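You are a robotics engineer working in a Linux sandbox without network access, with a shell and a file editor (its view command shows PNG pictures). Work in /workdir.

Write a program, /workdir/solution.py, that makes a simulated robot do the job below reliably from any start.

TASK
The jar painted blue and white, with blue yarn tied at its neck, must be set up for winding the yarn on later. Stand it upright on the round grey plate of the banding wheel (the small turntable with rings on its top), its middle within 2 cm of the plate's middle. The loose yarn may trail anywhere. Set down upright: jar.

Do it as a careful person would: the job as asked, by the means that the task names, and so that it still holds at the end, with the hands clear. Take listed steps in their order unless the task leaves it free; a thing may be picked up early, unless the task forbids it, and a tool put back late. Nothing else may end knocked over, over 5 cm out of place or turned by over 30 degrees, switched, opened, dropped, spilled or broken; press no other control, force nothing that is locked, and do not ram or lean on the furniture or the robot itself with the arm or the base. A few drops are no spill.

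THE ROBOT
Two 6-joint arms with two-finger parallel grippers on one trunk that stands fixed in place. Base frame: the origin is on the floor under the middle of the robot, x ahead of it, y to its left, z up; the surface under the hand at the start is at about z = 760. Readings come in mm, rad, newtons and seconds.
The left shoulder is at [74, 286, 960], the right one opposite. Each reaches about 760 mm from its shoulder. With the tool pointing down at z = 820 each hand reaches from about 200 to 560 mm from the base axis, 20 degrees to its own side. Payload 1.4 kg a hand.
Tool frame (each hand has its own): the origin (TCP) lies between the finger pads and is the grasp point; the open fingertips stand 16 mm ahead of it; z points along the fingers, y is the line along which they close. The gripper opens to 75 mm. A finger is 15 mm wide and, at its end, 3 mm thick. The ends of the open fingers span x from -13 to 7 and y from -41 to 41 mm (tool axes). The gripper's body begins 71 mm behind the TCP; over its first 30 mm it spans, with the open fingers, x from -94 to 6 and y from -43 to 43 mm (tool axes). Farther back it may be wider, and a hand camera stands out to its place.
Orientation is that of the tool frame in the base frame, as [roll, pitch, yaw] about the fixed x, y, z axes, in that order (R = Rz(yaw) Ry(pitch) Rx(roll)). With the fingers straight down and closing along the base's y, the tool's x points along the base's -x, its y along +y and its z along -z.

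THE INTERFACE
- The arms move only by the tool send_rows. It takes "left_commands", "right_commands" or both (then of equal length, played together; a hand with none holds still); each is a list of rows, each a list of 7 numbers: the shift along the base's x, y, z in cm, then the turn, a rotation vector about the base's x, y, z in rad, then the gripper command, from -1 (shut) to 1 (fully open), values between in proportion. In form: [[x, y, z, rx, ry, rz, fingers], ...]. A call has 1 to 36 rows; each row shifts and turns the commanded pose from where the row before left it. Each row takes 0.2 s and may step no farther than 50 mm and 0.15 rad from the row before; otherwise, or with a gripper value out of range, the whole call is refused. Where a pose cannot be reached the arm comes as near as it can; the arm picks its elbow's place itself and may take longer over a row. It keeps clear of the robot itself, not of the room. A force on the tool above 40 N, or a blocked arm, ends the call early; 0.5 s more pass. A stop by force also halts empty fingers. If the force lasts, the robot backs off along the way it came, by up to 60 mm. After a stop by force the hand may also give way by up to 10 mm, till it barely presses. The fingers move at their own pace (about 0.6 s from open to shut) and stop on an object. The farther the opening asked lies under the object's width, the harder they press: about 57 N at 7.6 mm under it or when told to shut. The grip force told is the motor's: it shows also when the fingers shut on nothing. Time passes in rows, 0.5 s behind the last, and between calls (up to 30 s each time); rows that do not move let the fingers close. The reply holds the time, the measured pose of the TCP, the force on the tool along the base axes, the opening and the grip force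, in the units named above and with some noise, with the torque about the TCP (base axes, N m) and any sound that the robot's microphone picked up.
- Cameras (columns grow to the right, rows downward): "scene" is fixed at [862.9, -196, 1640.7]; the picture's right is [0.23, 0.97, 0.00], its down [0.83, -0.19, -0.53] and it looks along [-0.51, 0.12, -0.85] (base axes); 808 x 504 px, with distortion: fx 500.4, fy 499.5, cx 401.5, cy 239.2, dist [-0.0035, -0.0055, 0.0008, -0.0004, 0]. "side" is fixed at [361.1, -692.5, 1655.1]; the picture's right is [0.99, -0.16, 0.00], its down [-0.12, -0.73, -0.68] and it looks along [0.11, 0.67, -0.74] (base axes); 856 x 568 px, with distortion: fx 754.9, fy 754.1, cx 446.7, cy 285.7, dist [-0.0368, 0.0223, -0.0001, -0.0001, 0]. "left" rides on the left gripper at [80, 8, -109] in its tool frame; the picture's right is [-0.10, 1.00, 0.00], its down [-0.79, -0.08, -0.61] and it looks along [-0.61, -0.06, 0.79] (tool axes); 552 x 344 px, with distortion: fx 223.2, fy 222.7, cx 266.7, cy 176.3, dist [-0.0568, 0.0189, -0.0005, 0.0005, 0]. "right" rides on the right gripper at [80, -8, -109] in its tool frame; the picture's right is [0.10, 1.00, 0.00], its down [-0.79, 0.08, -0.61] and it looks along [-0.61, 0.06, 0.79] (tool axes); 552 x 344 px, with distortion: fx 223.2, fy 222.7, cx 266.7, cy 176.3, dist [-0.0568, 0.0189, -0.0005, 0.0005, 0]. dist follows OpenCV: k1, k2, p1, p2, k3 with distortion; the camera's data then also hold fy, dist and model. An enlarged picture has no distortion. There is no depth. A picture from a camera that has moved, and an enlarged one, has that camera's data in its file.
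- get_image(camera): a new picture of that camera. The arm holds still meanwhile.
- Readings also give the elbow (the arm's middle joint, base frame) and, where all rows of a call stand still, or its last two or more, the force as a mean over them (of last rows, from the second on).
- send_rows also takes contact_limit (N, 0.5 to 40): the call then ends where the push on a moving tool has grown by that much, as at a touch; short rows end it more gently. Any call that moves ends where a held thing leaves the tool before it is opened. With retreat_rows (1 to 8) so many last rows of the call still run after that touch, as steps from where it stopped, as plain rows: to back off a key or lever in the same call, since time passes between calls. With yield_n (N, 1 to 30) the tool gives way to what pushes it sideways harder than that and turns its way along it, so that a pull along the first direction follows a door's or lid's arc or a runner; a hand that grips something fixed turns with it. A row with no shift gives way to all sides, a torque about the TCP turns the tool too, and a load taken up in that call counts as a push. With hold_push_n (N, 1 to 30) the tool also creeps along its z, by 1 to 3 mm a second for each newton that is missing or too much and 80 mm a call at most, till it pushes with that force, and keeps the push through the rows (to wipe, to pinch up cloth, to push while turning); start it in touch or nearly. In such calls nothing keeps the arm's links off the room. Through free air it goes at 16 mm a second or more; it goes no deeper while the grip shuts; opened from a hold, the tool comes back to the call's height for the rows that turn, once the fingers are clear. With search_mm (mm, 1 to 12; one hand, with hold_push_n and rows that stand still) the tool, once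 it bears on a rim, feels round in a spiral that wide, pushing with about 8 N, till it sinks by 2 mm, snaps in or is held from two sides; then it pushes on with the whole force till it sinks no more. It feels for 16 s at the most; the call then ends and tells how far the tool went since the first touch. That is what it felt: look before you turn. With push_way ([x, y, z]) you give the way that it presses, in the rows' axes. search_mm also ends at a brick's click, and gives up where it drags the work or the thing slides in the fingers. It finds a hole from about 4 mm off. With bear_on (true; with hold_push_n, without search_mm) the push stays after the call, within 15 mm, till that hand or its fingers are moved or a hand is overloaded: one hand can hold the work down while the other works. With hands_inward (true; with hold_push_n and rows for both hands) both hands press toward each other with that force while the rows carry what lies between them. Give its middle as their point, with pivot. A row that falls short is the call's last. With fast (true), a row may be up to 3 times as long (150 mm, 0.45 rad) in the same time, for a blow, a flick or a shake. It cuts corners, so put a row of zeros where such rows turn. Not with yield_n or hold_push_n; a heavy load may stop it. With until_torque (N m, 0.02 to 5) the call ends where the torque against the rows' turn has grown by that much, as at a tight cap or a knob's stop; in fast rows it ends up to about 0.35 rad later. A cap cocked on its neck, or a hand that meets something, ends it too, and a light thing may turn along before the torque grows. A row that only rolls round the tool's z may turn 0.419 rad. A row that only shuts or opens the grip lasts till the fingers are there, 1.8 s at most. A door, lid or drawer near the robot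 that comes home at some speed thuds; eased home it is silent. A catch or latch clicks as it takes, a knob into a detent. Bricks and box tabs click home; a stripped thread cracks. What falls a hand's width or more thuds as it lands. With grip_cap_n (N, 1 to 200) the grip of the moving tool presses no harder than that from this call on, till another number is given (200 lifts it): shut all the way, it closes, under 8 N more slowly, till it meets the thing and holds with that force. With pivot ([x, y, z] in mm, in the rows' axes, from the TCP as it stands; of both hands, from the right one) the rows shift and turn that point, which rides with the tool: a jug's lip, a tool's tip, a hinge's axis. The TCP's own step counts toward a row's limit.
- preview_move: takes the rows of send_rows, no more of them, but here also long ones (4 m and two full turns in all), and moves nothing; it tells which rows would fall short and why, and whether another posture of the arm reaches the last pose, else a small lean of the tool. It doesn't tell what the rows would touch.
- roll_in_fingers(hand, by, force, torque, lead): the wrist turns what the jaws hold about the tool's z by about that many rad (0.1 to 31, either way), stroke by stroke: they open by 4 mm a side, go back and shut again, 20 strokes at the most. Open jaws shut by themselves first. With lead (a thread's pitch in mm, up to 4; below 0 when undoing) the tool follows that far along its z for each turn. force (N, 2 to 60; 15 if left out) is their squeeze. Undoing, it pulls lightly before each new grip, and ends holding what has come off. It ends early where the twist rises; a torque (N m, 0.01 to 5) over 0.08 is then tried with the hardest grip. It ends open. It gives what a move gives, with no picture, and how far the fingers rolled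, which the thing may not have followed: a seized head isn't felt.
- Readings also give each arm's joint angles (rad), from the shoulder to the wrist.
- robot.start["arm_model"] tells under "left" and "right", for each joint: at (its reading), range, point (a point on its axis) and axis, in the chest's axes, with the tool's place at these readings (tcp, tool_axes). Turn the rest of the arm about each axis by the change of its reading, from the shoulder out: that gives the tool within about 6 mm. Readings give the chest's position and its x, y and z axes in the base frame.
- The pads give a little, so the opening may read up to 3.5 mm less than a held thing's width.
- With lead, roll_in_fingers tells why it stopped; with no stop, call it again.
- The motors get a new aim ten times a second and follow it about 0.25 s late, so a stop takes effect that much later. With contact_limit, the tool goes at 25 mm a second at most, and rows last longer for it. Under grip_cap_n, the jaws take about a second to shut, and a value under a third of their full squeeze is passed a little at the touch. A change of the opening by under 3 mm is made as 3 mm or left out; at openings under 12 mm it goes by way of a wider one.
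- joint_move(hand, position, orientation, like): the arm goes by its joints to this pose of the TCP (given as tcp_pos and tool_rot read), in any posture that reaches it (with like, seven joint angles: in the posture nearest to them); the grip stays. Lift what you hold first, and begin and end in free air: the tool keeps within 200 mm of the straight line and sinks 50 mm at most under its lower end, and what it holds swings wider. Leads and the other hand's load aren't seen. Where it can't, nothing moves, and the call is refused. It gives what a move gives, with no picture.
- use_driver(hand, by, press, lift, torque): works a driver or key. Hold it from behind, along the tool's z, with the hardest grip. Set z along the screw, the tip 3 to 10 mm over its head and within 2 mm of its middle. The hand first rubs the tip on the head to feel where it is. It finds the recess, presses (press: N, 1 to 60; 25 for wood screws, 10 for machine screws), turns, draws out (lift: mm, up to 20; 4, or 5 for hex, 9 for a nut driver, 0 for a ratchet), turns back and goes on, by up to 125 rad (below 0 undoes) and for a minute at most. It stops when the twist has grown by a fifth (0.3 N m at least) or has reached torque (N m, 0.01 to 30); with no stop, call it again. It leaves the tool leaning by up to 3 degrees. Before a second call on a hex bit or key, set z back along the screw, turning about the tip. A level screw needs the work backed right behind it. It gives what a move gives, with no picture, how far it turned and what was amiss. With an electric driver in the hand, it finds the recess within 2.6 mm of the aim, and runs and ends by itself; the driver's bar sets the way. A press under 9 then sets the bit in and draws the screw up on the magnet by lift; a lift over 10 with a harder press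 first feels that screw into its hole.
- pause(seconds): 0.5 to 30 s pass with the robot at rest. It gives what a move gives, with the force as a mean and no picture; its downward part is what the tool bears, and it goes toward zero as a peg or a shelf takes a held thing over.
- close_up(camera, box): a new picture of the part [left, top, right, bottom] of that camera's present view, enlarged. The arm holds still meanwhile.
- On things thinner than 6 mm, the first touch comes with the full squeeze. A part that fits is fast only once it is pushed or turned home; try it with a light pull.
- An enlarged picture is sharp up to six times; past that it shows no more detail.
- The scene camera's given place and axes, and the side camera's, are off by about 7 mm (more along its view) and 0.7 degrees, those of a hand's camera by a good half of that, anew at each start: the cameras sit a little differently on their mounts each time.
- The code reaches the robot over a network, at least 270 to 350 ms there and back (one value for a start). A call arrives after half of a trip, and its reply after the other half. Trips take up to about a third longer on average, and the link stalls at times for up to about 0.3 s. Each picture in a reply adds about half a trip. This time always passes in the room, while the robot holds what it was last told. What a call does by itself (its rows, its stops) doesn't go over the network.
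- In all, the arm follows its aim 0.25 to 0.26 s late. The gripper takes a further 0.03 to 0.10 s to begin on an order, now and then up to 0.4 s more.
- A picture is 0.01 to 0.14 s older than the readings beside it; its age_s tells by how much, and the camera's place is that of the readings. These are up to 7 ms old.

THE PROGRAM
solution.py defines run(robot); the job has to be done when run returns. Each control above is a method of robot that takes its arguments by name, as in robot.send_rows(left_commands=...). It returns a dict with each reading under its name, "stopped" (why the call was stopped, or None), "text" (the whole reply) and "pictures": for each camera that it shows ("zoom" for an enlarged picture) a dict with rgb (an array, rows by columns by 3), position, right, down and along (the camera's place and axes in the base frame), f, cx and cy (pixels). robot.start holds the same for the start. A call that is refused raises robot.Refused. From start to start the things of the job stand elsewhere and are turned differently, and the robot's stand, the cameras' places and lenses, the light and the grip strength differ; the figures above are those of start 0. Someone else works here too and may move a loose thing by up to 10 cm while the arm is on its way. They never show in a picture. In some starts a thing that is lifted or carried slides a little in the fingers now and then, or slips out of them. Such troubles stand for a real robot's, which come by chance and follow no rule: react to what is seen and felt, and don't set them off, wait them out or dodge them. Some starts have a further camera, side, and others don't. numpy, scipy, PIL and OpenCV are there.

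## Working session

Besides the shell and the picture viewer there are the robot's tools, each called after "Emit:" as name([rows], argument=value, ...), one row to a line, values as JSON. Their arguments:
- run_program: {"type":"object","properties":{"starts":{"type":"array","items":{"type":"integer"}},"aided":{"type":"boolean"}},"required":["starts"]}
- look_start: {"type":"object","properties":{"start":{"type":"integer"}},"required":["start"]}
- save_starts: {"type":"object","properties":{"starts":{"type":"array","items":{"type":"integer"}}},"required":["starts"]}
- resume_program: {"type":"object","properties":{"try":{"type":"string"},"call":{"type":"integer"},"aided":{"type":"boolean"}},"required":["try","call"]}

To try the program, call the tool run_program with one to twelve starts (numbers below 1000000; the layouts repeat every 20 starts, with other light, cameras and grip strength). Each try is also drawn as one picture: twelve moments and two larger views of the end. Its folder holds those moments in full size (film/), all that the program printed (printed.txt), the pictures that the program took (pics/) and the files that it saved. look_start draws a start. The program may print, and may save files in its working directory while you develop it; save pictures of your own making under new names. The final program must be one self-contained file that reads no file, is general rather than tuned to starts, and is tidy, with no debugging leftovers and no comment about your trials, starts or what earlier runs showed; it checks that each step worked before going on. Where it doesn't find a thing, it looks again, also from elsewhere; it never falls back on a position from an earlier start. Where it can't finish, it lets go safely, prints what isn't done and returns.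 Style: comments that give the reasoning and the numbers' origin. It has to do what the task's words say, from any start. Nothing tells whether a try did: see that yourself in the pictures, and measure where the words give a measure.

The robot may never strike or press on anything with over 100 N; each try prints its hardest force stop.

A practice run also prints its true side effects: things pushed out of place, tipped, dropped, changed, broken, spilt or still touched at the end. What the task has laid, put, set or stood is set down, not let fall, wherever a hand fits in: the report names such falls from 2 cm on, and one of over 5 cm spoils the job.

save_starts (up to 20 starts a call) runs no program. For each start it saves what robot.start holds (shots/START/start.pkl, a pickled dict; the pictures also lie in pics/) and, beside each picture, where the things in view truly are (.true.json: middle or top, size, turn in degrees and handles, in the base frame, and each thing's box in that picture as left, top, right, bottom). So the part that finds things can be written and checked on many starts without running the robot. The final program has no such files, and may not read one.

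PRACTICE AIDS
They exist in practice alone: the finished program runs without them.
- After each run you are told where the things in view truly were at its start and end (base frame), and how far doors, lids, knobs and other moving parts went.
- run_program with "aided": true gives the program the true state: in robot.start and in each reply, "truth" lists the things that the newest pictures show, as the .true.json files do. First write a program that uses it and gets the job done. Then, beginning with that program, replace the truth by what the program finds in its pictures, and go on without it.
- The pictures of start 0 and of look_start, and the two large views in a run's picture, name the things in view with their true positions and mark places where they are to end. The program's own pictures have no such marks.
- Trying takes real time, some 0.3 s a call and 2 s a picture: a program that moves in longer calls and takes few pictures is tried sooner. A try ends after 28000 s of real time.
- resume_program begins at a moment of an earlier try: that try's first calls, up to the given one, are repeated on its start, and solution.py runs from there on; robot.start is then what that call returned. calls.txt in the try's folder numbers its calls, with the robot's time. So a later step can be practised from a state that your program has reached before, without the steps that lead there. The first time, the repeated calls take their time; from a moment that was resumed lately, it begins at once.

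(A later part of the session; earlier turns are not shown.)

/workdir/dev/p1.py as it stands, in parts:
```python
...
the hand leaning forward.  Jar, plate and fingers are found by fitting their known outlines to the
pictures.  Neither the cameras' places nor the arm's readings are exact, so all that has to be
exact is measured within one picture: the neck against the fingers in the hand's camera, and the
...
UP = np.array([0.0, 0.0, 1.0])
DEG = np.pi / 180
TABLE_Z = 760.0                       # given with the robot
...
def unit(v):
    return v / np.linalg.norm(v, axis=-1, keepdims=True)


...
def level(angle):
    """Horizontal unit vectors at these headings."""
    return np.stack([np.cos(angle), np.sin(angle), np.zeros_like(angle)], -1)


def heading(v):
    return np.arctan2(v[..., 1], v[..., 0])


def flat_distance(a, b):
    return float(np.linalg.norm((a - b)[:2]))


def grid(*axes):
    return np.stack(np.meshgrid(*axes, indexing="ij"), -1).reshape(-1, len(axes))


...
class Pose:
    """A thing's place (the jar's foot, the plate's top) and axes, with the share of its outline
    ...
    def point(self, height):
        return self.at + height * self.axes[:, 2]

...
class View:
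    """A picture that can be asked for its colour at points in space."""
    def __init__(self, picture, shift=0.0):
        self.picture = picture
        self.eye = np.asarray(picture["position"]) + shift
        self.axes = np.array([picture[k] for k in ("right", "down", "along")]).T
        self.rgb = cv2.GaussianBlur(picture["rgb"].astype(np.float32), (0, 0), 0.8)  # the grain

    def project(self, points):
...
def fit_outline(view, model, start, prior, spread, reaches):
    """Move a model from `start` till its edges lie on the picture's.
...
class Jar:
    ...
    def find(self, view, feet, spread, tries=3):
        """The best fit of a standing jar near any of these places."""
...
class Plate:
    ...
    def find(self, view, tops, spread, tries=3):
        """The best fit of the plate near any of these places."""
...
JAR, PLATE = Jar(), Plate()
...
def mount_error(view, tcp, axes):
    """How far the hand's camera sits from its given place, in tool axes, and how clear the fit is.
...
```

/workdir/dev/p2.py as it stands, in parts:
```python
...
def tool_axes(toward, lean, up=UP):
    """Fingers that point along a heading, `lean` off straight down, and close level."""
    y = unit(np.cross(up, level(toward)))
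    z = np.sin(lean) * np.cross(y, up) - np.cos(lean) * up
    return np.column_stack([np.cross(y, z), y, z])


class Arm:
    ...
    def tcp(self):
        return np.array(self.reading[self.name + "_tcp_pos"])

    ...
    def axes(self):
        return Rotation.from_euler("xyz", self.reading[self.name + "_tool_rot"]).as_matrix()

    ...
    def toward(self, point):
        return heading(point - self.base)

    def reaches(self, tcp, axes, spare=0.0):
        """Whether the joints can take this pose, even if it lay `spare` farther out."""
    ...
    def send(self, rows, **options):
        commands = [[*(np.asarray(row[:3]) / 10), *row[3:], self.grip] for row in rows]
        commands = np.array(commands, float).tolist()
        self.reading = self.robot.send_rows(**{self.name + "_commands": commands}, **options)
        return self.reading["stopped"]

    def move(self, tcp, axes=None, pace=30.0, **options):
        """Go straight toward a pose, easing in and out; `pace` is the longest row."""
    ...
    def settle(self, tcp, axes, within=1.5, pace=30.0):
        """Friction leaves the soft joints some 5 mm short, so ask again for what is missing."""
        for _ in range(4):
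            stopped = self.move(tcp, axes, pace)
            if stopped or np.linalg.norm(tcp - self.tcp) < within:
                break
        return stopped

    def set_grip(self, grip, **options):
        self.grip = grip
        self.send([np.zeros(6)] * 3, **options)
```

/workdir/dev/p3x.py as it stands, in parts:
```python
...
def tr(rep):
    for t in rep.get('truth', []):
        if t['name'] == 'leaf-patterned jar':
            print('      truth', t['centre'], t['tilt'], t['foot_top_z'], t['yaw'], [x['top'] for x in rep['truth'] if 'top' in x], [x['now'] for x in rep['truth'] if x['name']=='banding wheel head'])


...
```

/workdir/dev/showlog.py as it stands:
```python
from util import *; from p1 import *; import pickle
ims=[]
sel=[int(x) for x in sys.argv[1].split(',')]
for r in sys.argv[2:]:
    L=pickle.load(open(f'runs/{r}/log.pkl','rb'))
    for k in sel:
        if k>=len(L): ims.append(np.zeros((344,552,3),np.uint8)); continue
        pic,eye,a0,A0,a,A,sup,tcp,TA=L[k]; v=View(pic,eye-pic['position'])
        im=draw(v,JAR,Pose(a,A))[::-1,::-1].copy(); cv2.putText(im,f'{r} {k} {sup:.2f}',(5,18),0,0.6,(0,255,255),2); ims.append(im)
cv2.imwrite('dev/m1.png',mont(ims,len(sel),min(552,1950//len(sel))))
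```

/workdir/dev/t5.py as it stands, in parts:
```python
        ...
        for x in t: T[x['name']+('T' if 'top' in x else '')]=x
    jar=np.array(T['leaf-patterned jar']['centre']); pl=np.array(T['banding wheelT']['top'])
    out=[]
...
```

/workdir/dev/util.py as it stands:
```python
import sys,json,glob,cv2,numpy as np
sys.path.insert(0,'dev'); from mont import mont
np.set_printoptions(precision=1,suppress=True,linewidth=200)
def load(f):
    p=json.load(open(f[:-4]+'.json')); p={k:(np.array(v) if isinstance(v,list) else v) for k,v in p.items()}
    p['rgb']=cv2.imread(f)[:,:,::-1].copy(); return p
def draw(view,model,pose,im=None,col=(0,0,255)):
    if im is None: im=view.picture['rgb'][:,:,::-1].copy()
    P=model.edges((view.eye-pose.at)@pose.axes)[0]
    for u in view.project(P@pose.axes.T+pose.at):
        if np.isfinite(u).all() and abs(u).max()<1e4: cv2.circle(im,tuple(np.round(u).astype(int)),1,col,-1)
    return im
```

```bash
cd /workdir; cat > dev/common.py <<'E'

TABLE = grid(np.arange(200, 1000, 6.0), np.arange(-600, 600, 6.0), [TABLE_Z])
import pickle
LOG = []
TIP_CORNER = np.array([6.0, 0, 16])
np.set_printoptions(precision=1, suppress=True, linewidth=200)
TRUE = {}

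def grasp_pose(arm, jar, lean, height=124, past=6):
    up = jar.axes[:, 2]
    axes = tool_axes(arm.toward(jar.at), lean, up)
    return jar.point(height) + past * np.cross(axes[:, 1], up) - axes @ TIP_CORNER, axes


def zoom(robot, name, view, points, shift=0.0):
    uv = view.project(points)
    size = view.rgb.shape[1::-1]
    low, high = np.clip(uv.min(0), 0, size), np.clip(uv.max(0), 0, size)
    rep = robot.close_up(camera=name, box=[int(v) for v in (*low, *high)])
    tr(rep)
    return View(rep["pictures"]["zoom"], shift)


def tr(rep):
    for t in rep.get('truth', []):
        if t['name'] == 'leaf-patterned jar':
            TRUE['s'] = 'T %s %s %s %s' % (t['centre'][:2], t['foot_top_z'][0], t['tilt'], t['yaw'])


def hand_look(arm, jar, quiet=False):
    pic = dict(arm.robot.start['pictures'][arm.name])
    A0 = Rotation.from_euler('xyz', arm.robot.start[arm.name + '_tool_rot']).as_matrix()
    pic['position'] = arm.tcp + arm.axes @ A0.T @ (pic['position'] - arm.robot.start[arm.name + '_tcp_pos'])
    for k in ('right', 'down', 'along'): pic[k] = arm.axes @ A0.T @ pic[k]
    v = zoom(arm.robot, arm.name, View(pic), jar.at + grid([-10, 10], [-65, 65], [-10, 150]), arm.axes @ arm.mount)
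    fit = fit_outline(v, JAR, jar, jar, (15, 15, 2 * DEG, 5 * DEG), (14, 10, 7, 5, 4, 3, 2))
    LOG.append((v.picture, v.eye, jar.at, jar.axes, fit.at, fit.axes, fit.support, arm.tcp, arm.axes)); pickle.dump(LOG, open('log.pkl', 'wb'))
    up = fit.axes[:, 2]; side = unit(arm.axes[:, 1] - up * (arm.axes[:, 1] @ up)); fw = np.cross(side, up)
    c = arm.tcp + arm.axes @ TIP_CORNER - fit.at
    if not quiet: print('   [%d] past %.1f side %.1f h %.1f roll %.1f tilt' % (len(LOG) - 1, c @ fw, c @ side, c @ up, arm.axes[:, 1] @ up / DEG), fit.axes[:2, 2] / DEG, 'sup %.2f w %.1f' % (fit.support, arm.width), TRUE.get('s'), 't', arm.reading['time'])
    return fit


def approach(robot, least=55):
    scene = View(robot.start["pictures"]["scene"])
    jar = JAR.find(scene, TABLE, (50, 7, DEG))
    jar.at[2] = TABLE_Z; jar.axes = np.eye(3)
    arms = [Arm(robot, n) for n in ("left", "right")]
    arm = min(arms, key=lambda a: flat_distance(a.base, jar.at))
    other = arms[arm is arms[0]]
    if abs(other.tcp[1]) < 400:
        other.move(np.array([250, np.sign(other.base[1]) * 470, 1020]))
    A = tool_axes(arm.toward(jar.at), 35 * DEG)
    for back in range(150, 400, 20):
        p = jar.at + 240 * UP - back * level(arm.toward(jar.at))
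        if arm.reaches(p, A, 25): break
    arm.move(p, A)
    rep = robot.get_image(camera=arm.name); tr(rep)
    arm.mount, c = mount_error(View(rep['pictures'][arm.name]), arm.tcp, arm.axes)
    v = View(rep['pictures'][arm.name], arm.axes @ arm.mount)
    jar = JAR.find(v, np.concatenate([TABLE + dz * UP for dz in (-30, -15, 0, 15, 30)]), (50, 20, 4 * DEG))
    jar = hand_look(arm, jar)
    for lean in np.arange(least, 91, 2.5) * DEG:
        if arm.reaches(*grasp_pose(arm, jar, lean), 28): break
    print(arm.name, 'lean', lean / DEG)
    for back, rise in ((90, 22), (45, 5)):
        p, A = grasp_pose(arm, jar, lean)
        arm.settle(p - back * np.cross(A[:, 1], UP) + rise * UP, A, 1.0 if back < 50 else 4, 30 if back > 50 else 10)
        jar = hand_look(arm, jar)
    return scene, arm, jar, lean
E
cat > dev/p3z.py <<'E'

def run(robot):
    scene, arm, jar, lean = approach(robot, 65)
    for height, past, cap in ((129, 7, 200), (126, 7, 200), (123, 7, 200), (126, 13, 200), (126, 7, 20), (123, 7, 20), (123, 13, 20), (120, 13, 20)):
        print('TRY', height, past, cap)
        for _ in range(2):
            arm.settle(*grasp_pose(arm, jar, lean, height, past), 1.0, 10)
            jar = hand_look(arm, jar, _ == 0)
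        arm.grip = -1; arm.send([np.zeros(6)] * 6, grip_cap_n=cap)
        jar = hand_look(arm, jar)
        p0, A = arm.tcp, arm.axes
        held = Pose((jar.at - arm.tcp) @ A, A.T @ jar.axes)
        now = lambda: Pose(arm.tcp + arm.axes @ held.at, arm.axes @ held.axes)
        st = arm.send([[0, 0, 4, 0, 0, 0]] * 5); print('   lift', st, arm.tcp - p0, arm.width)
        hand_look(arm, now())
        ws = []
        for i in range(3):
            arm.reading = robot.pause(seconds=3); ws.append(arm.width)
        hand_look(arm, now())
        arm.move(p0, A, 5); print('   down', ws, arm.tcp - p0)
        arm.set_grip(1)
        jar = hand_look(arm, jar, True)
        if jar.support < 0.4: return
E
cat dev/p1.py dev/p2.py dev/common.py dev/p3z.py > solution.py
```

```text
(no output)
```

Emit:
run_program(starts=[9], aided=true)

```text
start 9: the program ran to its end; ended at 269 s after 167 calls; force stops 0; side effects: none; picture: runs/010_start9/film.png
truly, at the start (base frame, mm): leaf-patterned jar middle [622.0, -56.0, 827.0], turned -149.0 degrees; banding wheel top [445.0, 49.0, 820.0], turned -135.0 degrees; glue gun switch middle [255.0, -650.0, 854.0], slid to 0.0 (shut 0.0, open 13.0); pearl flower middle [252.0, -462.0, 762.0], turned -84.0 degrees; pearl flower middle [267.0, -476.0, 762.0], turned 1.0 degrees; pearl flower middle [265.0, -449.0, 762.0], turned -101.0 degrees; pearl flower middle [279.0, -463.0, 762.0], turned -16.0 degrees; pearl flower middle [240.0, -474.0, 762.0], turned -67.0 degrees; pearl flower middle [254.0, -489.0, 762.0], turned 18.0 degrees; pearl flower middle [278.0, -436.0, 762.0], turned -118.0 degrees; pearl flower middle [281.0, -490.0, 762.0], turned 86.0 degrees; pearl flower middle [292.0, -450.0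, 762.0], turned -33.0 degrees; pearl flower middle [293.0, -477.0, 762.0], turned 69.0 degrees; backing card middle [279.0, -463.0, 760.0], turned -135.0 degrees; pearl flower middle [268.0, -503.0, 762.0], turned 103.0 degrees; pearl flower middle [306.0, -465.0, 762.0], turned 52.0 degrees
truly, at the end (base frame, mm): leaf-patterned jar middle [596.0, -57.0, 827.0], turned -154.0 degrees; banding wheel top [445.0, 49.0, 820.0], turned -135.0 degrees; banding wheel head middle [445.0, 49.0, 814.0], turned to -0.0 degrees (shut 0.0, open 360.0); length of yarn middle [665.0, 98.0, 765.0]; banding wheel middle [445.0, 49.0, 781.0], turned -135.0 degrees; blue paint pot lid middle [1025.0, -42.0, 818.0], turned -125.0 degrees; blue paint pot middle [1025.0, -42.0, 790.0], turned -125.0 degrees
truly, parts that move: glue gun switch slides from 0 (shut) to 13 (open) mm: 0 at the start, 0 to 0 on the way, 0 at the end; banding wheel head turns from 0 (shut) to 360 (open) degrees: -0 at the start, -0 to -0 on the way, -0 at the end; white tea light button slides from 0 (shut) to 2 (open) mm: -0 at the start, -0 to -0 on the way, -0 at the end
 h 123.7 roll -0.0 tilt [ 1.5 -3.2] sup 0.70 w 65.4 T [605.0, -57.0] 760.0 2 -154.0 t 126.7
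   [25] past 14.2 side -0.4 h 123.9 roll 0.1 tilt [ 1.6 -3. ] sup 0.72 w 65.4 T [604.0, -57.0] 760.0 3 -154.0 t 138.7
   down [65.4, 65.4, 65.4] [-3.3 -1.8  3.8]
TRY 126 7 20
   [28] past 6.6 side 0.7 h 125.7 roll -0.1 tilt [-0.3 -4.1] sup 0.71 w 75.0 T [605.0, -57.0] 760.0 0 -154.0 t 149.1
   [29] past 5.7 side -1.1 h 125.7 roll -0.0 tilt [-0.4 -3.9] sup 0.76 w 65.8 T [604.0, -56.0] 760.0 0 -154.0 t 152.0
   lift None [-8.7 -2.1  1.5] 65.8
   [30] past 3.8 side -1.1 h 126.7 roll -0.2 tilt [ 1.7 -3.1] sup 0.67 w 65.8 T [595.0, -59.0] 760.0 0 -154.0 t 154.3
   [31] past 3.8 side -1.1 h 126.6 roll 0.0 tilt [ 1.9 -2.9] sup 0.67 w 65.8 T [595.0, -59.0] 760.0 0 -154.0 t 166.2
   down [65.8, 65.8, 65.8] [-2.7 -0.9  6.8]
TRY 123 7 20
   [34] past 6.8 side 0.1 h 120.8 roll -0.1 tilt [-0.2 -3.7] sup 0.66 w 75.0 T [606.0, -54.0] 760.0 0 -154.0 t 182.0
   [35] past 6.0 side -0.1 h 120.7 roll -0.1 tilt [-0.  -3.6] sup 0.67 w 68.6 T [606.0, -54.0] 760.0 0 -154.0 t 185.0
   lift None [-3.  -1.1  1.4] 68.6
   [36] past 4.9 side 0.1 h 121.3 roll -0.1 tilt [ 1.1 -3.1] sup 0.73 w 68.6 T [602.0, -55.0] 760.0 0 -154.0 t 187.3
   [37] past 4.4 side 0.1 h 121.2 roll -0.0 tilt [ 1.6 -2.9] sup 0.71 w 68.6 T [602.0, -55.0] 760.0 0 -153.0 t 199.3
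   down [68.6, 68.6, 68.6] [-3.3 -0.3  0.9]
TRY 123 13 20
   [40] past 12.8 side 1.2 h 120.6 roll 0.3 tilt [-0.4 -4.3] sup 0.65 w 75.0 T [602.0, -55.0] 760.0 0 -154.0 t 214.3
   [41] past 12.9 side 0.5 h 120.5 roll 0.6 tilt [-0.3 -4.2] sup 0.59 w 68.2 T [602.0, -54.0] 760.0 0 -154.0 t 217.2
   lift None [-5.3 -2.9  1.3] 68.2
   [42] past 12.0 side 0.3 h 121.2 roll 0.9 tilt [ 0.7 -3.4] sup 0.63 w 68.2 T [595.0, -57.0] 760.0 0 -154.0 t 219.6
   [43] past 11.3 side 0.7 h 121.0 roll 0.9 tilt [ 1.  -3.5] sup 0.70 w 68.2 T [595.0, -58.0] 760.0 0 -154.0 t 231.5
   down [68.2, 68.2, 68.2] [-4.  -1.4  1.6]
TRY 120 13 20
   [46] past 13.1 side -0.8 h 120.7 roll 0.3 tilt [-0.4 -3.6] sup 0.65 w 75.0 T [600.0, -55.0] 760.0 0 -153.0 t 247.1
   [47] past 13.7 side 0.4 h 121.1 roll 0.2 tilt [-0.4 -3.7] sup 0.63 w 67.9 T [600.0, -56.0] 760.0 0 -154.0 t 250.2
   lift None [-2.8 -1.1  0.8] 67.9
   [48] past 13.8 side 0.5 h 121.2 roll 0.0 tilt [ 0.5 -3.5] sup 0.64 w 67.9 T [597.0, -57.0] 760.0 0 -154.0 t 252.5
   [49] past 13.8 side 0.3 h 121.3 roll 0.0 tilt [ 0.5 -3.5] sup 0.64 w 67.9 T [596.0, -57.0] 760.0 0 -154.0 t 264.4
   down [67.9, 67.9, 67.9] [-3.1 -1.3  0.7]
```

```bash
cd /workdir; cut -c1-170 runs/010_start9/printed.txt | head -34
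```

```text
   [0] past -154.0 side 8.8 h 226.8 roll -2.4 tilt [ 0.6 -2.6] sup 0.68 w 75.0 T [622.0, -56.0] 760.0 0 -149.0 t 10.4
right lean 65.0
   [1] past -81.5 side 2.0 h 146.3 roll -0.3 tilt [ 0.5 -3. ] sup 0.76 w 75.0 T [622.0, -56.0] 760.0 0 -149.0 t 16.1
   [2] past -39.9 side 0.3 h 129.6 roll -0.2 tilt [ 1.2 -3.1] sup 0.54 w 75.0 T [622.0, -56.0] 760.0 0 -149.0 t 20.4
TRY 129 7 200
   [4] past 5.2 side -1.7 h 123.5 roll 0.7 tilt [ 0.6 -2.5] sup 0.72 w 75.0 T [622.0, -56.0] 760.0 0 -149.0 t 30.2
   [5] past 5.9 side -0.9 h 124.0 roll 0.8 tilt [ 0.2 -2.5] sup 0.70 w 68.2 T [622.0, -56.0] 760.0 0 -149.0 t 32.9
   lift None [-6.4 -3.   1.5] 68.2
   [6] past 5.6 side -1.2 h 124.6 roll 0.9 tilt [ 1.4 -2. ] sup 0.59 w 68.2 T [614.0, -59.0] 760.0 0 -149.0 t 35.3
   [7] past 5.1 side -1.2 h 124.8 roll 1.0 tilt [ 1.8 -1.8] sup 0.60 w 68.2 T [614.0, -59.0] 760.0 0 -149.0 t 47.2
   down [68.2, 68.2, 68.2] [-1.7 -0.3  8.8]
TRY 126 7 200
   [10] past 7.5 side 1.4 h 124.4 roll -0.2 tilt [ 0.8 -3.6] sup 0.65 w 75.0 T [623.0, -53.0] 760.0 0 -153.0 t 63.0
   [11] past 7.5 side -1.4 h 125.2 roll 0.1 tilt [ 0.9 -3.4] sup 0.71 w 65.4 T [622.0, -51.0] 760.0 0 -153.0 t 65.7
   lift None [-5.  -2.4  1.8] 65.4
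   [12] past 7.1 side -1.6 h 125.7 roll -0.1 tilt [ 2.6 -2.8] sup 0.74 w 65.4 T [615.0, -54.0] 760.0 1 -153.0 t 68.1
   [13] past 6.6 side -1.3 h 125.8 roll -0.0 tilt [ 2.8 -2.7] sup 0.72 w 65.4 T [615.0, -54.0] 760.0 1 -153.0 t 80.0
   down [65.4, 65.4, 65.4] [-4.7 -2.1  2.2]
TRY 123 7 200
   [16] past 7.3 side 0.3 h 123.4 roll 0.4 tilt [-0.  -3.8] sup 0.72 w 75.0 T [615.0, -54.0] 760.0 0 -153.0 t 90.3
   [17] past 6.9 side -0.4 h 123.0 roll 0.6 tilt [ 0.3 -3.5] sup 0.64 w 68.1 T [615.0, -54.0] 760.0 0 -153.0 t 93.0
   lift None [-7.4 -3.   1.6] 68.0
   [18] past 5.7 side -0.0 h 123.8 roll 0.8 tilt [ 2.3 -2.6] sup 0.62 w 68.0 T [607.0, -58.0] 760.0 1 -153.0 t 95.3
   [19] past 5.1 side -0.2 h 123.9 roll 0.8 tilt [ 2.6 -2.4] sup 0.62 w 68.0 T [606.0, -58.0] 760.0 1 -153.0 t 107.2
   down [68.0, 68.0, 68.0] [-2.8 -1.5  6. ]
TRY 126 13 200
   [22] past 13.8 side 0.3 h 124.2 roll -0.4 tilt [ 0.1 -4.2] sup 0.64 w 75.0 T [613.0, -54.0] 760.0 0 -154.0 t 121.7
   [23] past 13.9 side -0.8 h 123.9 roll 0.0 tilt [-0.3 -3.9] sup 0.69 w 65.4 T [613.0, -53.0] 760.0 0 -154.0 t 124.4
   lift None [-5.4 -1.8  2.1] 65.4
   [24] past 14.1 side -0.4 h 123.7 roll -0.0 tilt [ 1.5 -3.2] sup 0.70 w 65.4 T [605.0, -57.0] 760.0 2 -154.0 t 126.7
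   [25] past 14.2 side -0.4 h 123.9 roll 0.1 tilt [ 1.6 -3. ] sup 0.72 w 65.4 T [604.0, -57.0] 760.0 3 -154.0 t 138.7
   down [65.4, 65.4, 65.4] [-3.3 -1.8  3.8]
TRY 126 7 20
   [28] past 6.6 side 0.7 h 125.7 roll -0.1 tilt [-0.3 -4.1] sup 0.71 w 75.0 T [605.0, -57.0] 760.0 0 -154.0 t 149.1
```

```bash
cd /workdir; cat > dev/p3z.py <<'E'

def run(robot):
    scene, arm, jar, lean = approach(robot, 65)
    for height, past, cap in ((126, 9, 200), (122, 9, 200), (118, 12, 200), (129, 9, 200), (126, 9, 20), (122, 12, 20), (115, 14, 200)):
        print('TRY', height, past, cap)
        for _ in range(2):
            arm.settle(*grasp_pose(arm, jar, lean, height, past), 1.0, 10)
            jar = hand_look(arm, jar, True)
        arm.grip = -1; arm.send([np.zeros(6)] * 6, grip_cap_n=cap)
        jar = hand_look(arm, jar)
        p0, A = arm.tcp, arm.axes
        held = Pose((jar.at - arm.tcp) @ A, A.T @ jar.axes)
        now = lambda: Pose(arm.tcp + arm.axes @ held.at, arm.axes @ held.axes)
        st = arm.send([[1, 0, 10, 0, 0, 0]] * 4 + [np.zeros(6)] * 2); print('   lift', st, arm.tcp - p0, arm.width, arm.reading[arm.name + '_mean force'])
        hand_look(arm, now())
        arm.reading = robot.pause(seconds=10)
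        hand_look(arm, now())
        zs = []
        for i in range(11):
            arm.send([[0, 0, -5, 0, 0, 0], np.zeros(6), np.zeros(6)]); zs.append([*(arm.tcp - p0)[[0, 2]], arm.reading[arm.name + '_mean force'][2]])
        print('   down', *np.array(zs).T, sep='\n      ')
        arm.set_grip(1)
        jar = hand_look(arm, jar, True)
        if jar.support < 0.4: return
E
cat dev/p1.py dev/p2.py dev/common.py dev/p3z.py > solution.py
```

```text
(no output)
```

Emit:
run_program(starts=[9], aided=true)

```text
start 9: the program ran to its end; ended at 153 s after 91 calls; force stops 0; side effects: jar is still touched; picture: runs/011_start9/film.png
truly, at the start (base frame, mm): leaf-patterned jar middle [622.0, -56.0, 827.0], turned -149.0 degrees; banding wheel top [445.0, 49.0, 820.0], turned -135.0 degrees; glue gun switch middle [255.0, -650.0, 854.0], slid to 0.0 (shut 0.0, open 13.0); pearl flower middle [252.0, -462.0, 762.0], turned -84.0 degrees; pearl flower middle [267.0, -476.0, 762.0], turned 1.0 degrees; pearl flower middle [265.0, -449.0, 762.0], turned -101.0 degrees; pearl flower middle [279.0, -463.0, 762.0], turned -16.0 degrees; pearl flower middle [240.0, -474.0, 762.0], turned -67.0 degrees; pearl flower middle [254.0, -489.0, 762.0], turned 18.0 degrees; pearl flower middle [278.0, -436.0, 762.0], turned -118.0 degrees; pearl flower middle [281.0, -490.0, 762.0], turned 86.0 degrees; pearl flower middle [292.0, -450.0, 762.0], turned -33.0 degrees; pearl flower middle [293.0, -477.0, 762.0], turned 69.0 degrees; backing card middle [279.0, -463.0, 760.0], turned -135.0 degrees; pearl flower middle [268.0, -503.0, 762.0], turned 103.0 degrees; pearl flower middle [306.0, -465.0, 762.0], turned 52.0 degrees
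truly, at the end (base frame, mm): leaf-patterned jar middle [612.0, -56.0, 827.0], turned -136.0 degrees; banding wheel top [445.0, 49.0, 820.0], turned -135.0 degrees; length of yarn middle [666.0, 99.0, 765.0]; banding wheel head middle [445.0, 49.0, 814.0], turned to -0.0 degrees (shut 0.0, open 360.0); banding wheel middle [445.0, 49.0, 781.0], turned -135.0 degrees; blue paint pot lid middle [1025.0, -42.0, 818.0], turned -125.0 degrees; blue paint pot middle [1025.0, -42.0, 790.0], turned -125.0 degrees; cloth daisy middle [971.0, -310.0, 781.0], turned -137.0 degrees; white tea light button middle [859.0, -412.0, 779.0], slid to -0.0 (shut 0.0, open 2.0); electric tea light middle [866.0, -421.0, 778.0], turned -143.0 degrees
truly, parts that move: glue gun switch slides from 0 (shut) to 13 (open) mm: 0 at the start, 0 to 0 on the way, 0 at the end; banding wheel head turns from 0 (shut) to 360 (open) degrees: -0 at the start, -0 to -0 on the way, -0 at the end; white tea light button slides from 0 (shut) to 2 (open) mm: -0 at the start, -0 to -0 on the way, -0 at the end
   [0] past -155.0 side 8.6 h 226.5 roll -2.3 tilt [ 0.6 -2.6] sup 0.67 w 75.0 T [622.0, -56.0] 760.0 0 -149.0 t 10.5
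right lean 65.0
   [1] past -80.8 side 2.0 h 147.6 roll -0.4 tilt [ 0.5 -3.1] sup 0.69 w 75.0 T [622.0, -56.0] 760.0 0 -149.0 t 16.8
   [2] past -40.2 side 0.6 h 129.6 roll -0.0 tilt [ 1.1 -2.9] sup 0.60 w 75.0 T [622.0, -56.0] 760.0 0 -149.0 t 21.3
TRY 126 9 200
   [5] past 8.0 side -1.9 h 126.4 roll -0.8 tilt [ 0.6 -3.2] sup 0.63 w 63.6 T [623.0, -57.0] 760.0 2 -150.0 t 34.1
   lift None [-6.5 -4.  11.4] 63.6 [-0.29, -0.15, -6.26]
   [6] past 8.4 side -0.8 h 127.3 roll -2.1 tilt [ 5.7 -2.6] sup 0.64 w 63.6 T [611.0, -62.0] 767.0 5 -150.0 t 36.6
   [7] past 7.7 side 0.0 h 126.8 roll -2.5 tilt [ 5.6 -3.1] sup 0.64 w 63.6 T [612.0, -61.0] 769.0 5 -150.0 t 48.0
   down
      [-5.8 -3.8 -3.3 -3.4 -3.9 -3.4 -3.3 -1.4 -0.1  2.3  4.4]
      [13.1 15.8 15.5 14.7  8.   3.2  1.2  0.6  0.1 -0.6 -0.7]
      [-2.1 -1.2 -0.2  0.5  1.1  0.3  1.2  1.1  2.1  2.1  2.7]
TRY 122 9 200
   [11] past 8.4 side -0.4 h 116.0 roll 0.2 tilt [-0.8 -2.7] sup 0.60 w 71.8 T [625.0, -52.0] 760.0 0 -150.0 t 78.3
   lift None [-7.  -4.3 11.5] 71.8 [-0.64, 0.26, -5.87]
   [12] past 8.6 side -0.4 h 115.9 roll 0.2 tilt [ 2.9 -1.3] sup 0.64 w 71.8 T [613.0, -57.0] 767.0 4 -150.0 t 80.8
   [13] past 8.7 side -0.4 h 116.1 roll 0.2 tilt [ 2.7 -1.4] sup 0.65 w 71.8 T [614.0, -57.0] 769.0 4 -150.0 t 92.1
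   down
      [-5.6 -4.4 -3.9 -3.3 -4.4 -4.4 -3.8 -1.3  0.4  1.5  3.1]
      [14.  15.6 15.8 15.2 10.   5.5  1.3  0.7  0.2 -0.7 -1. ]
      [-2.5 -1.7 -0.   0.6 -0.   0.6  0.1  1.1  1.4  2.   2.6]
TRY 118 12 200
   [17] past 13.4 side 0.1 h 118.6 roll 1.0 tilt [-1.6 -2. ] sup 0.61 w 68.2 T [628.0, -50.0] 760.0 1 -149.0 t 119.6
   lift None [-5.6 -3.5  3.7] 68.2 [-0.15, 0.39, -5.69]
   [18] past 13.1 side -0.1 h 119.1 roll 1.2 tilt [ 2.  -0.3] sup 0.68 w 68.2 T [618.0, -54.0] 759.0 4 -149.0 t 122.1
   [19] past 12.7 side -0.4 h 119.0 roll 1.1 tilt [ 2.3 -0.2] sup 0.68 w 68.2 T [617.0, -55.0] 760.0 4 -149.0 t 133.4
   down
      [-6.   4.6  5.4  5.9  6.   7.8  9.3 11.1 11.7 13.5 15.4]
      [ 3.7 22.4 23.3 22.3 16.7 16.4 15.4 14.4 13.6 12.7 12.6]
      [-3.1 -0.2  1.6  2.7  1.9  3.2  3.4  3.8  4.2  4.3  4.8]
```

```bash
cd /workdir; d=$(ls -d runs/* | tail -1); cut -c1-150 $d/printed.txt | head -42
```

```text
   [0] past -155.0 side 8.6 h 226.5 roll -2.3 tilt [ 0.6 -2.6] sup 0.67 w 75.0 T [622.0, -56.0] 760.0 0 -149.0 t 10.5
right lean 65.0
   [1] past -80.8 side 2.0 h 147.6 roll -0.4 tilt [ 0.5 -3.1] sup 0.69 w 75.0 T [622.0, -56.0] 760.0 0 -149.0 t 16.8
   [2] past -40.2 side 0.6 h 129.6 roll -0.0 tilt [ 1.1 -2.9] sup 0.60 w 75.0 T [622.0, -56.0] 760.0 0 -149.0 t 21.3
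TRY 126 9 200
   [5] past 8.0 side -1.9 h 126.4 roll -0.8 tilt [ 0.6 -3.2] sup 0.63 w 63.6 T [623.0, -57.0] 760.0 2 -150.0 t 34.1
   lift None [-6.5 -4.  11.4] 63.6 [-0.29, -0.15, -6.26]
   [6] past 8.4 side -0.8 h 127.3 roll -2.1 tilt [ 5.7 -2.6] sup 0.64 w 63.6 T [611.0, -62.0] 767.0 5 -150.0 t 36.6
   [7] past 7.7 side 0.0 h 126.8 roll -2.5 tilt [ 5.6 -3.1] sup 0.64 w 63.6 T [612.0, -61.0] 769.0 5 -150.0 t 48.0
   down
      [-5.8 -3.8 -3.3 -3.4 -3.9 -3.4 -3.3 -1.4 -0.1  2.3  4.4]
      [13.1 15.8 15.5 14.7  8.   3.2  1.2  0.6  0.1 -0.6 -0.7]
      [-2.1 -1.2 -0.2  0.5  1.1  0.3  1.2  1.1  2.1  2.1  2.7]
TRY 122 9 200
   [11] past 8.4 side -0.4 h 116.0 roll 0.2 tilt [-0.8 -2.7] sup 0.60 w 71.8 T [625.0, -52.0] 760.0 0 -150.0 t 78.3
   lift None [-7.  -4.3 11.5] 71.8 [-0.64, 0.26, -5.87]
   [12] past 8.6 side -0.4 h 115.9 roll 0.2 tilt [ 2.9 -1.3] sup 0.64 w 71.8 T [613.0, -57.0] 767.0 4 -150.0 t 80.8
   [13] past 8.7 side -0.4 h 116.1 roll 0.2 tilt [ 2.7 -1.4] sup 0.65 w 71.8 T [614.0, -57.0] 769.0 4 -150.0 t 92.1
   down
      [-5.6 -4.4 -3.9 -3.3 -4.4 -4.4 -3.8 -1.3  0.4  1.5  3.1]
      [14.  15.6 15.8 15.2 10.   5.5  1.3  0.7  0.2 -0.7 -1. ]
      [-2.5 -1.7 -0.   0.6 -0.   0.6  0.1  1.1  1.4  2.   2.6]
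TRY 118 12 200
   [17] past 13.4 side 0.1 h 118.6 roll 1.0 tilt [-1.6 -2. ] sup 0.61 w 68.2 T [628.0, -50.0] 760.0 1 -149.0 t 119.6
   lift None [-5.6 -3.5  3.7] 68.2 [-0.15, 0.39, -5.69]
   [18] past 13.1 side -0.1 h 119.1 roll 1.2 tilt [ 2.  -0.3] sup 0.68 w 68.2 T [618.0, -54.0] 759.0 4 -149.0 t 122.1
   [19] past 12.7 side -0.4 h 119.0 roll 1.1 tilt [ 2.3 -0.2] sup 0.68 w 68.2 T [617.0, -55.0] 760.0 4 -149.0 t 133.4
   down
      [-6.   4.6  5.4  5.9  6.   7.8  9.3 11.1 11.7 13.5 15.4]
      [ 3.7 22.4 23.3 22.3 16.7 16.4 15.4 14.4 13.6 12.7 12.6]
      [-3.1 -0.2  1.6  2.7  1.9  3.2  3.4  3.8  4.2  4.3  4.8]
```

```bash
cd /workdir; python dev/showlog.py "5,7,11,13" 011_start9; cp dev/m1.png dev/m2.png; python dev/showlog.py "17,18,19,20" 011_start9; python -c "
import cv2,numpy as np
cv2.imwrite('dev/m1.png',np.vstack([cv2.imread('dev/m2.png'),cv2.imread('dev/m1.png')]))"; tail -18 runs/011_start9/calls.txt
```

```text
74 119.9 s close_up
75 122.1 s send_rows
76 122.4 s close_up
77 133.4 s pause
78 133.7 s close_up
79 135.3 s send_rows
80 137.8 s send_rows
81 139.2 s send_rows
82 140.6 s send_rows
83 142.0 s send_rows
84 143.4 s send_rows
85 144.9 s send_rows
86 146.3 s send_rows
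87 147.7 s send_rows
88 149.1 s send_rows
89 150.6 s send_rows
90 152.4 s send_rows
91 152.8 s close_up
```

View /workdir/dev/m1.png

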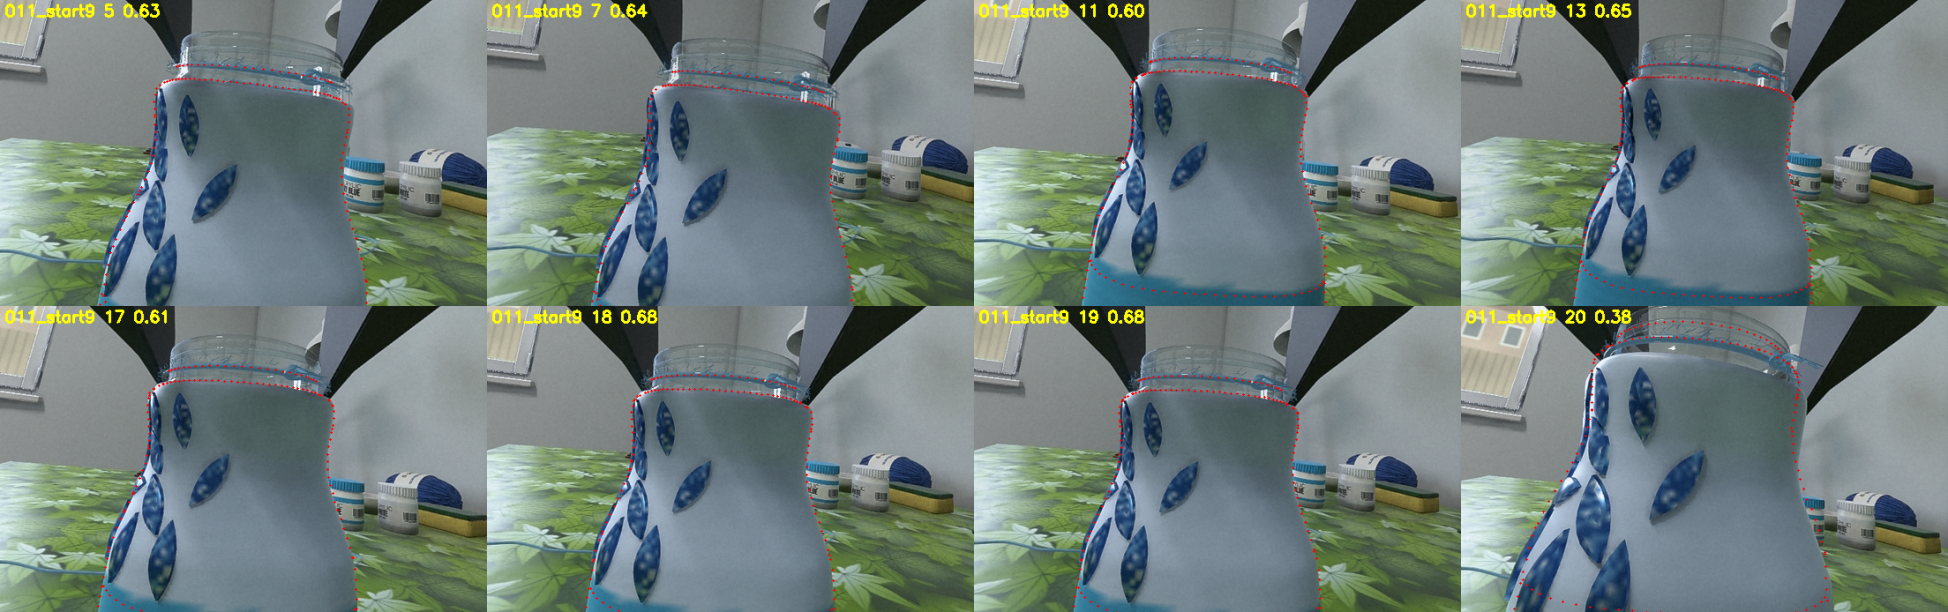

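View /workdir/runs/011_start9/film.png

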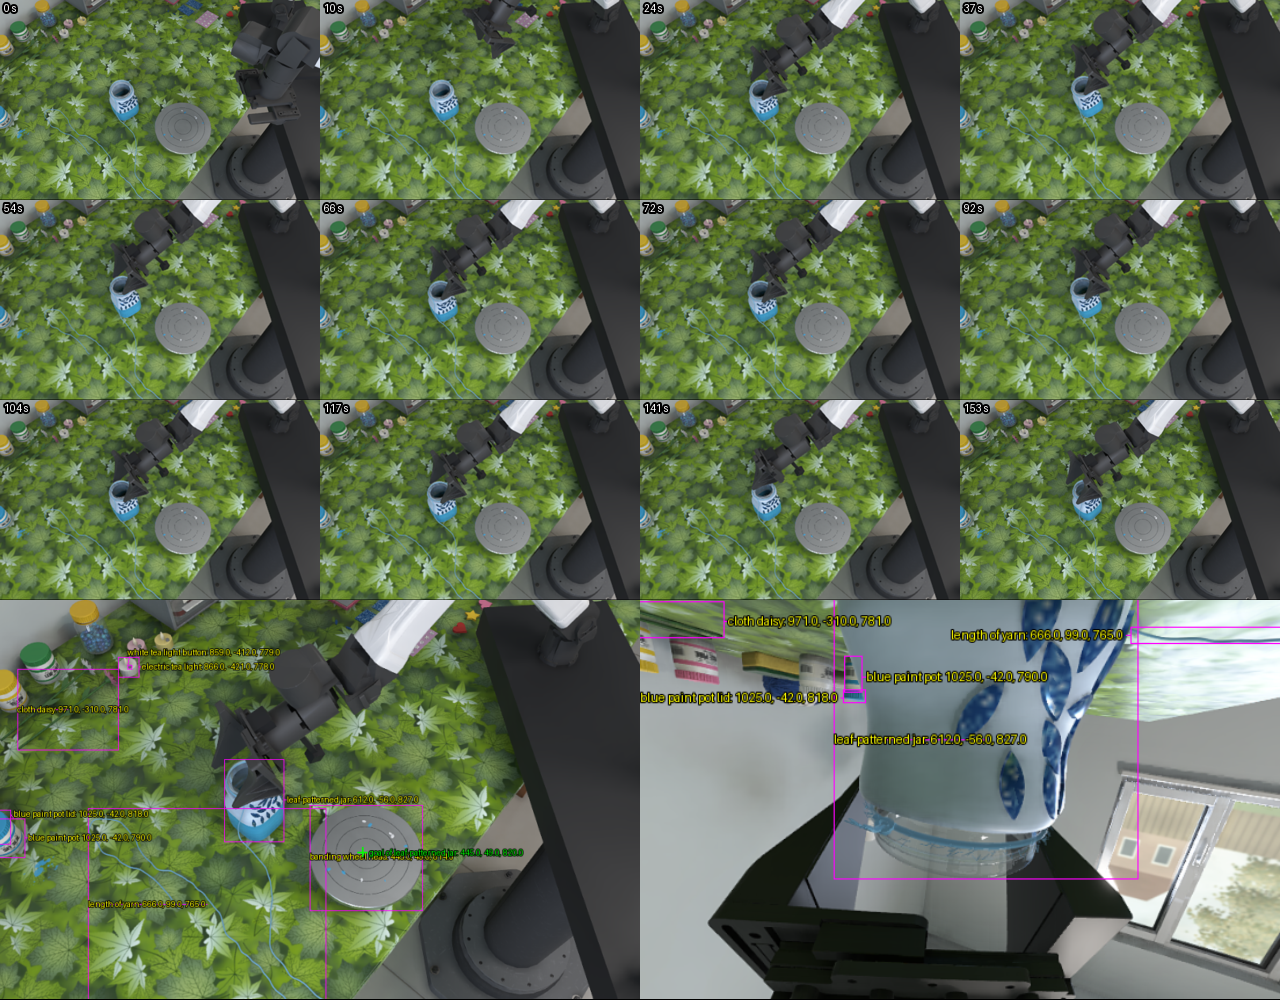

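```bash
cd /workdir; cat > dev/p3z.py <<'E'

def run(robot):
    scene, arm, jar, lean = approach(robot, 70)
    for height, past in ((110, 6), (102, 6), (96, 6), (90, 6), (84, 6)):
        print('TRY', height, past, 'yaw off', (heading(jar.axes[:, 0]) - arm.toward(jar.at)) / DEG % 90)
        for back in (45, 45, 0):
            arm.settle(*grasp_pose(arm, jar, lean, height, past - back), 1.0, 6)
            jar = hand_look(arm, jar, back)
        arm.grip = -1; arm.send([np.zeros(6)] * 4)
        jar = hand_look(arm, jar)
        arm.set_grip(1)
        arm.move(grasp_pose(arm, jar, lean, height, past - 45)[0], None, 8)
        if jar.support < 0.3: return
E
cat dev/p1.py dev/p2.py dev/common.py dev/p3z.py > solution.py
```

```text
(no output)
```

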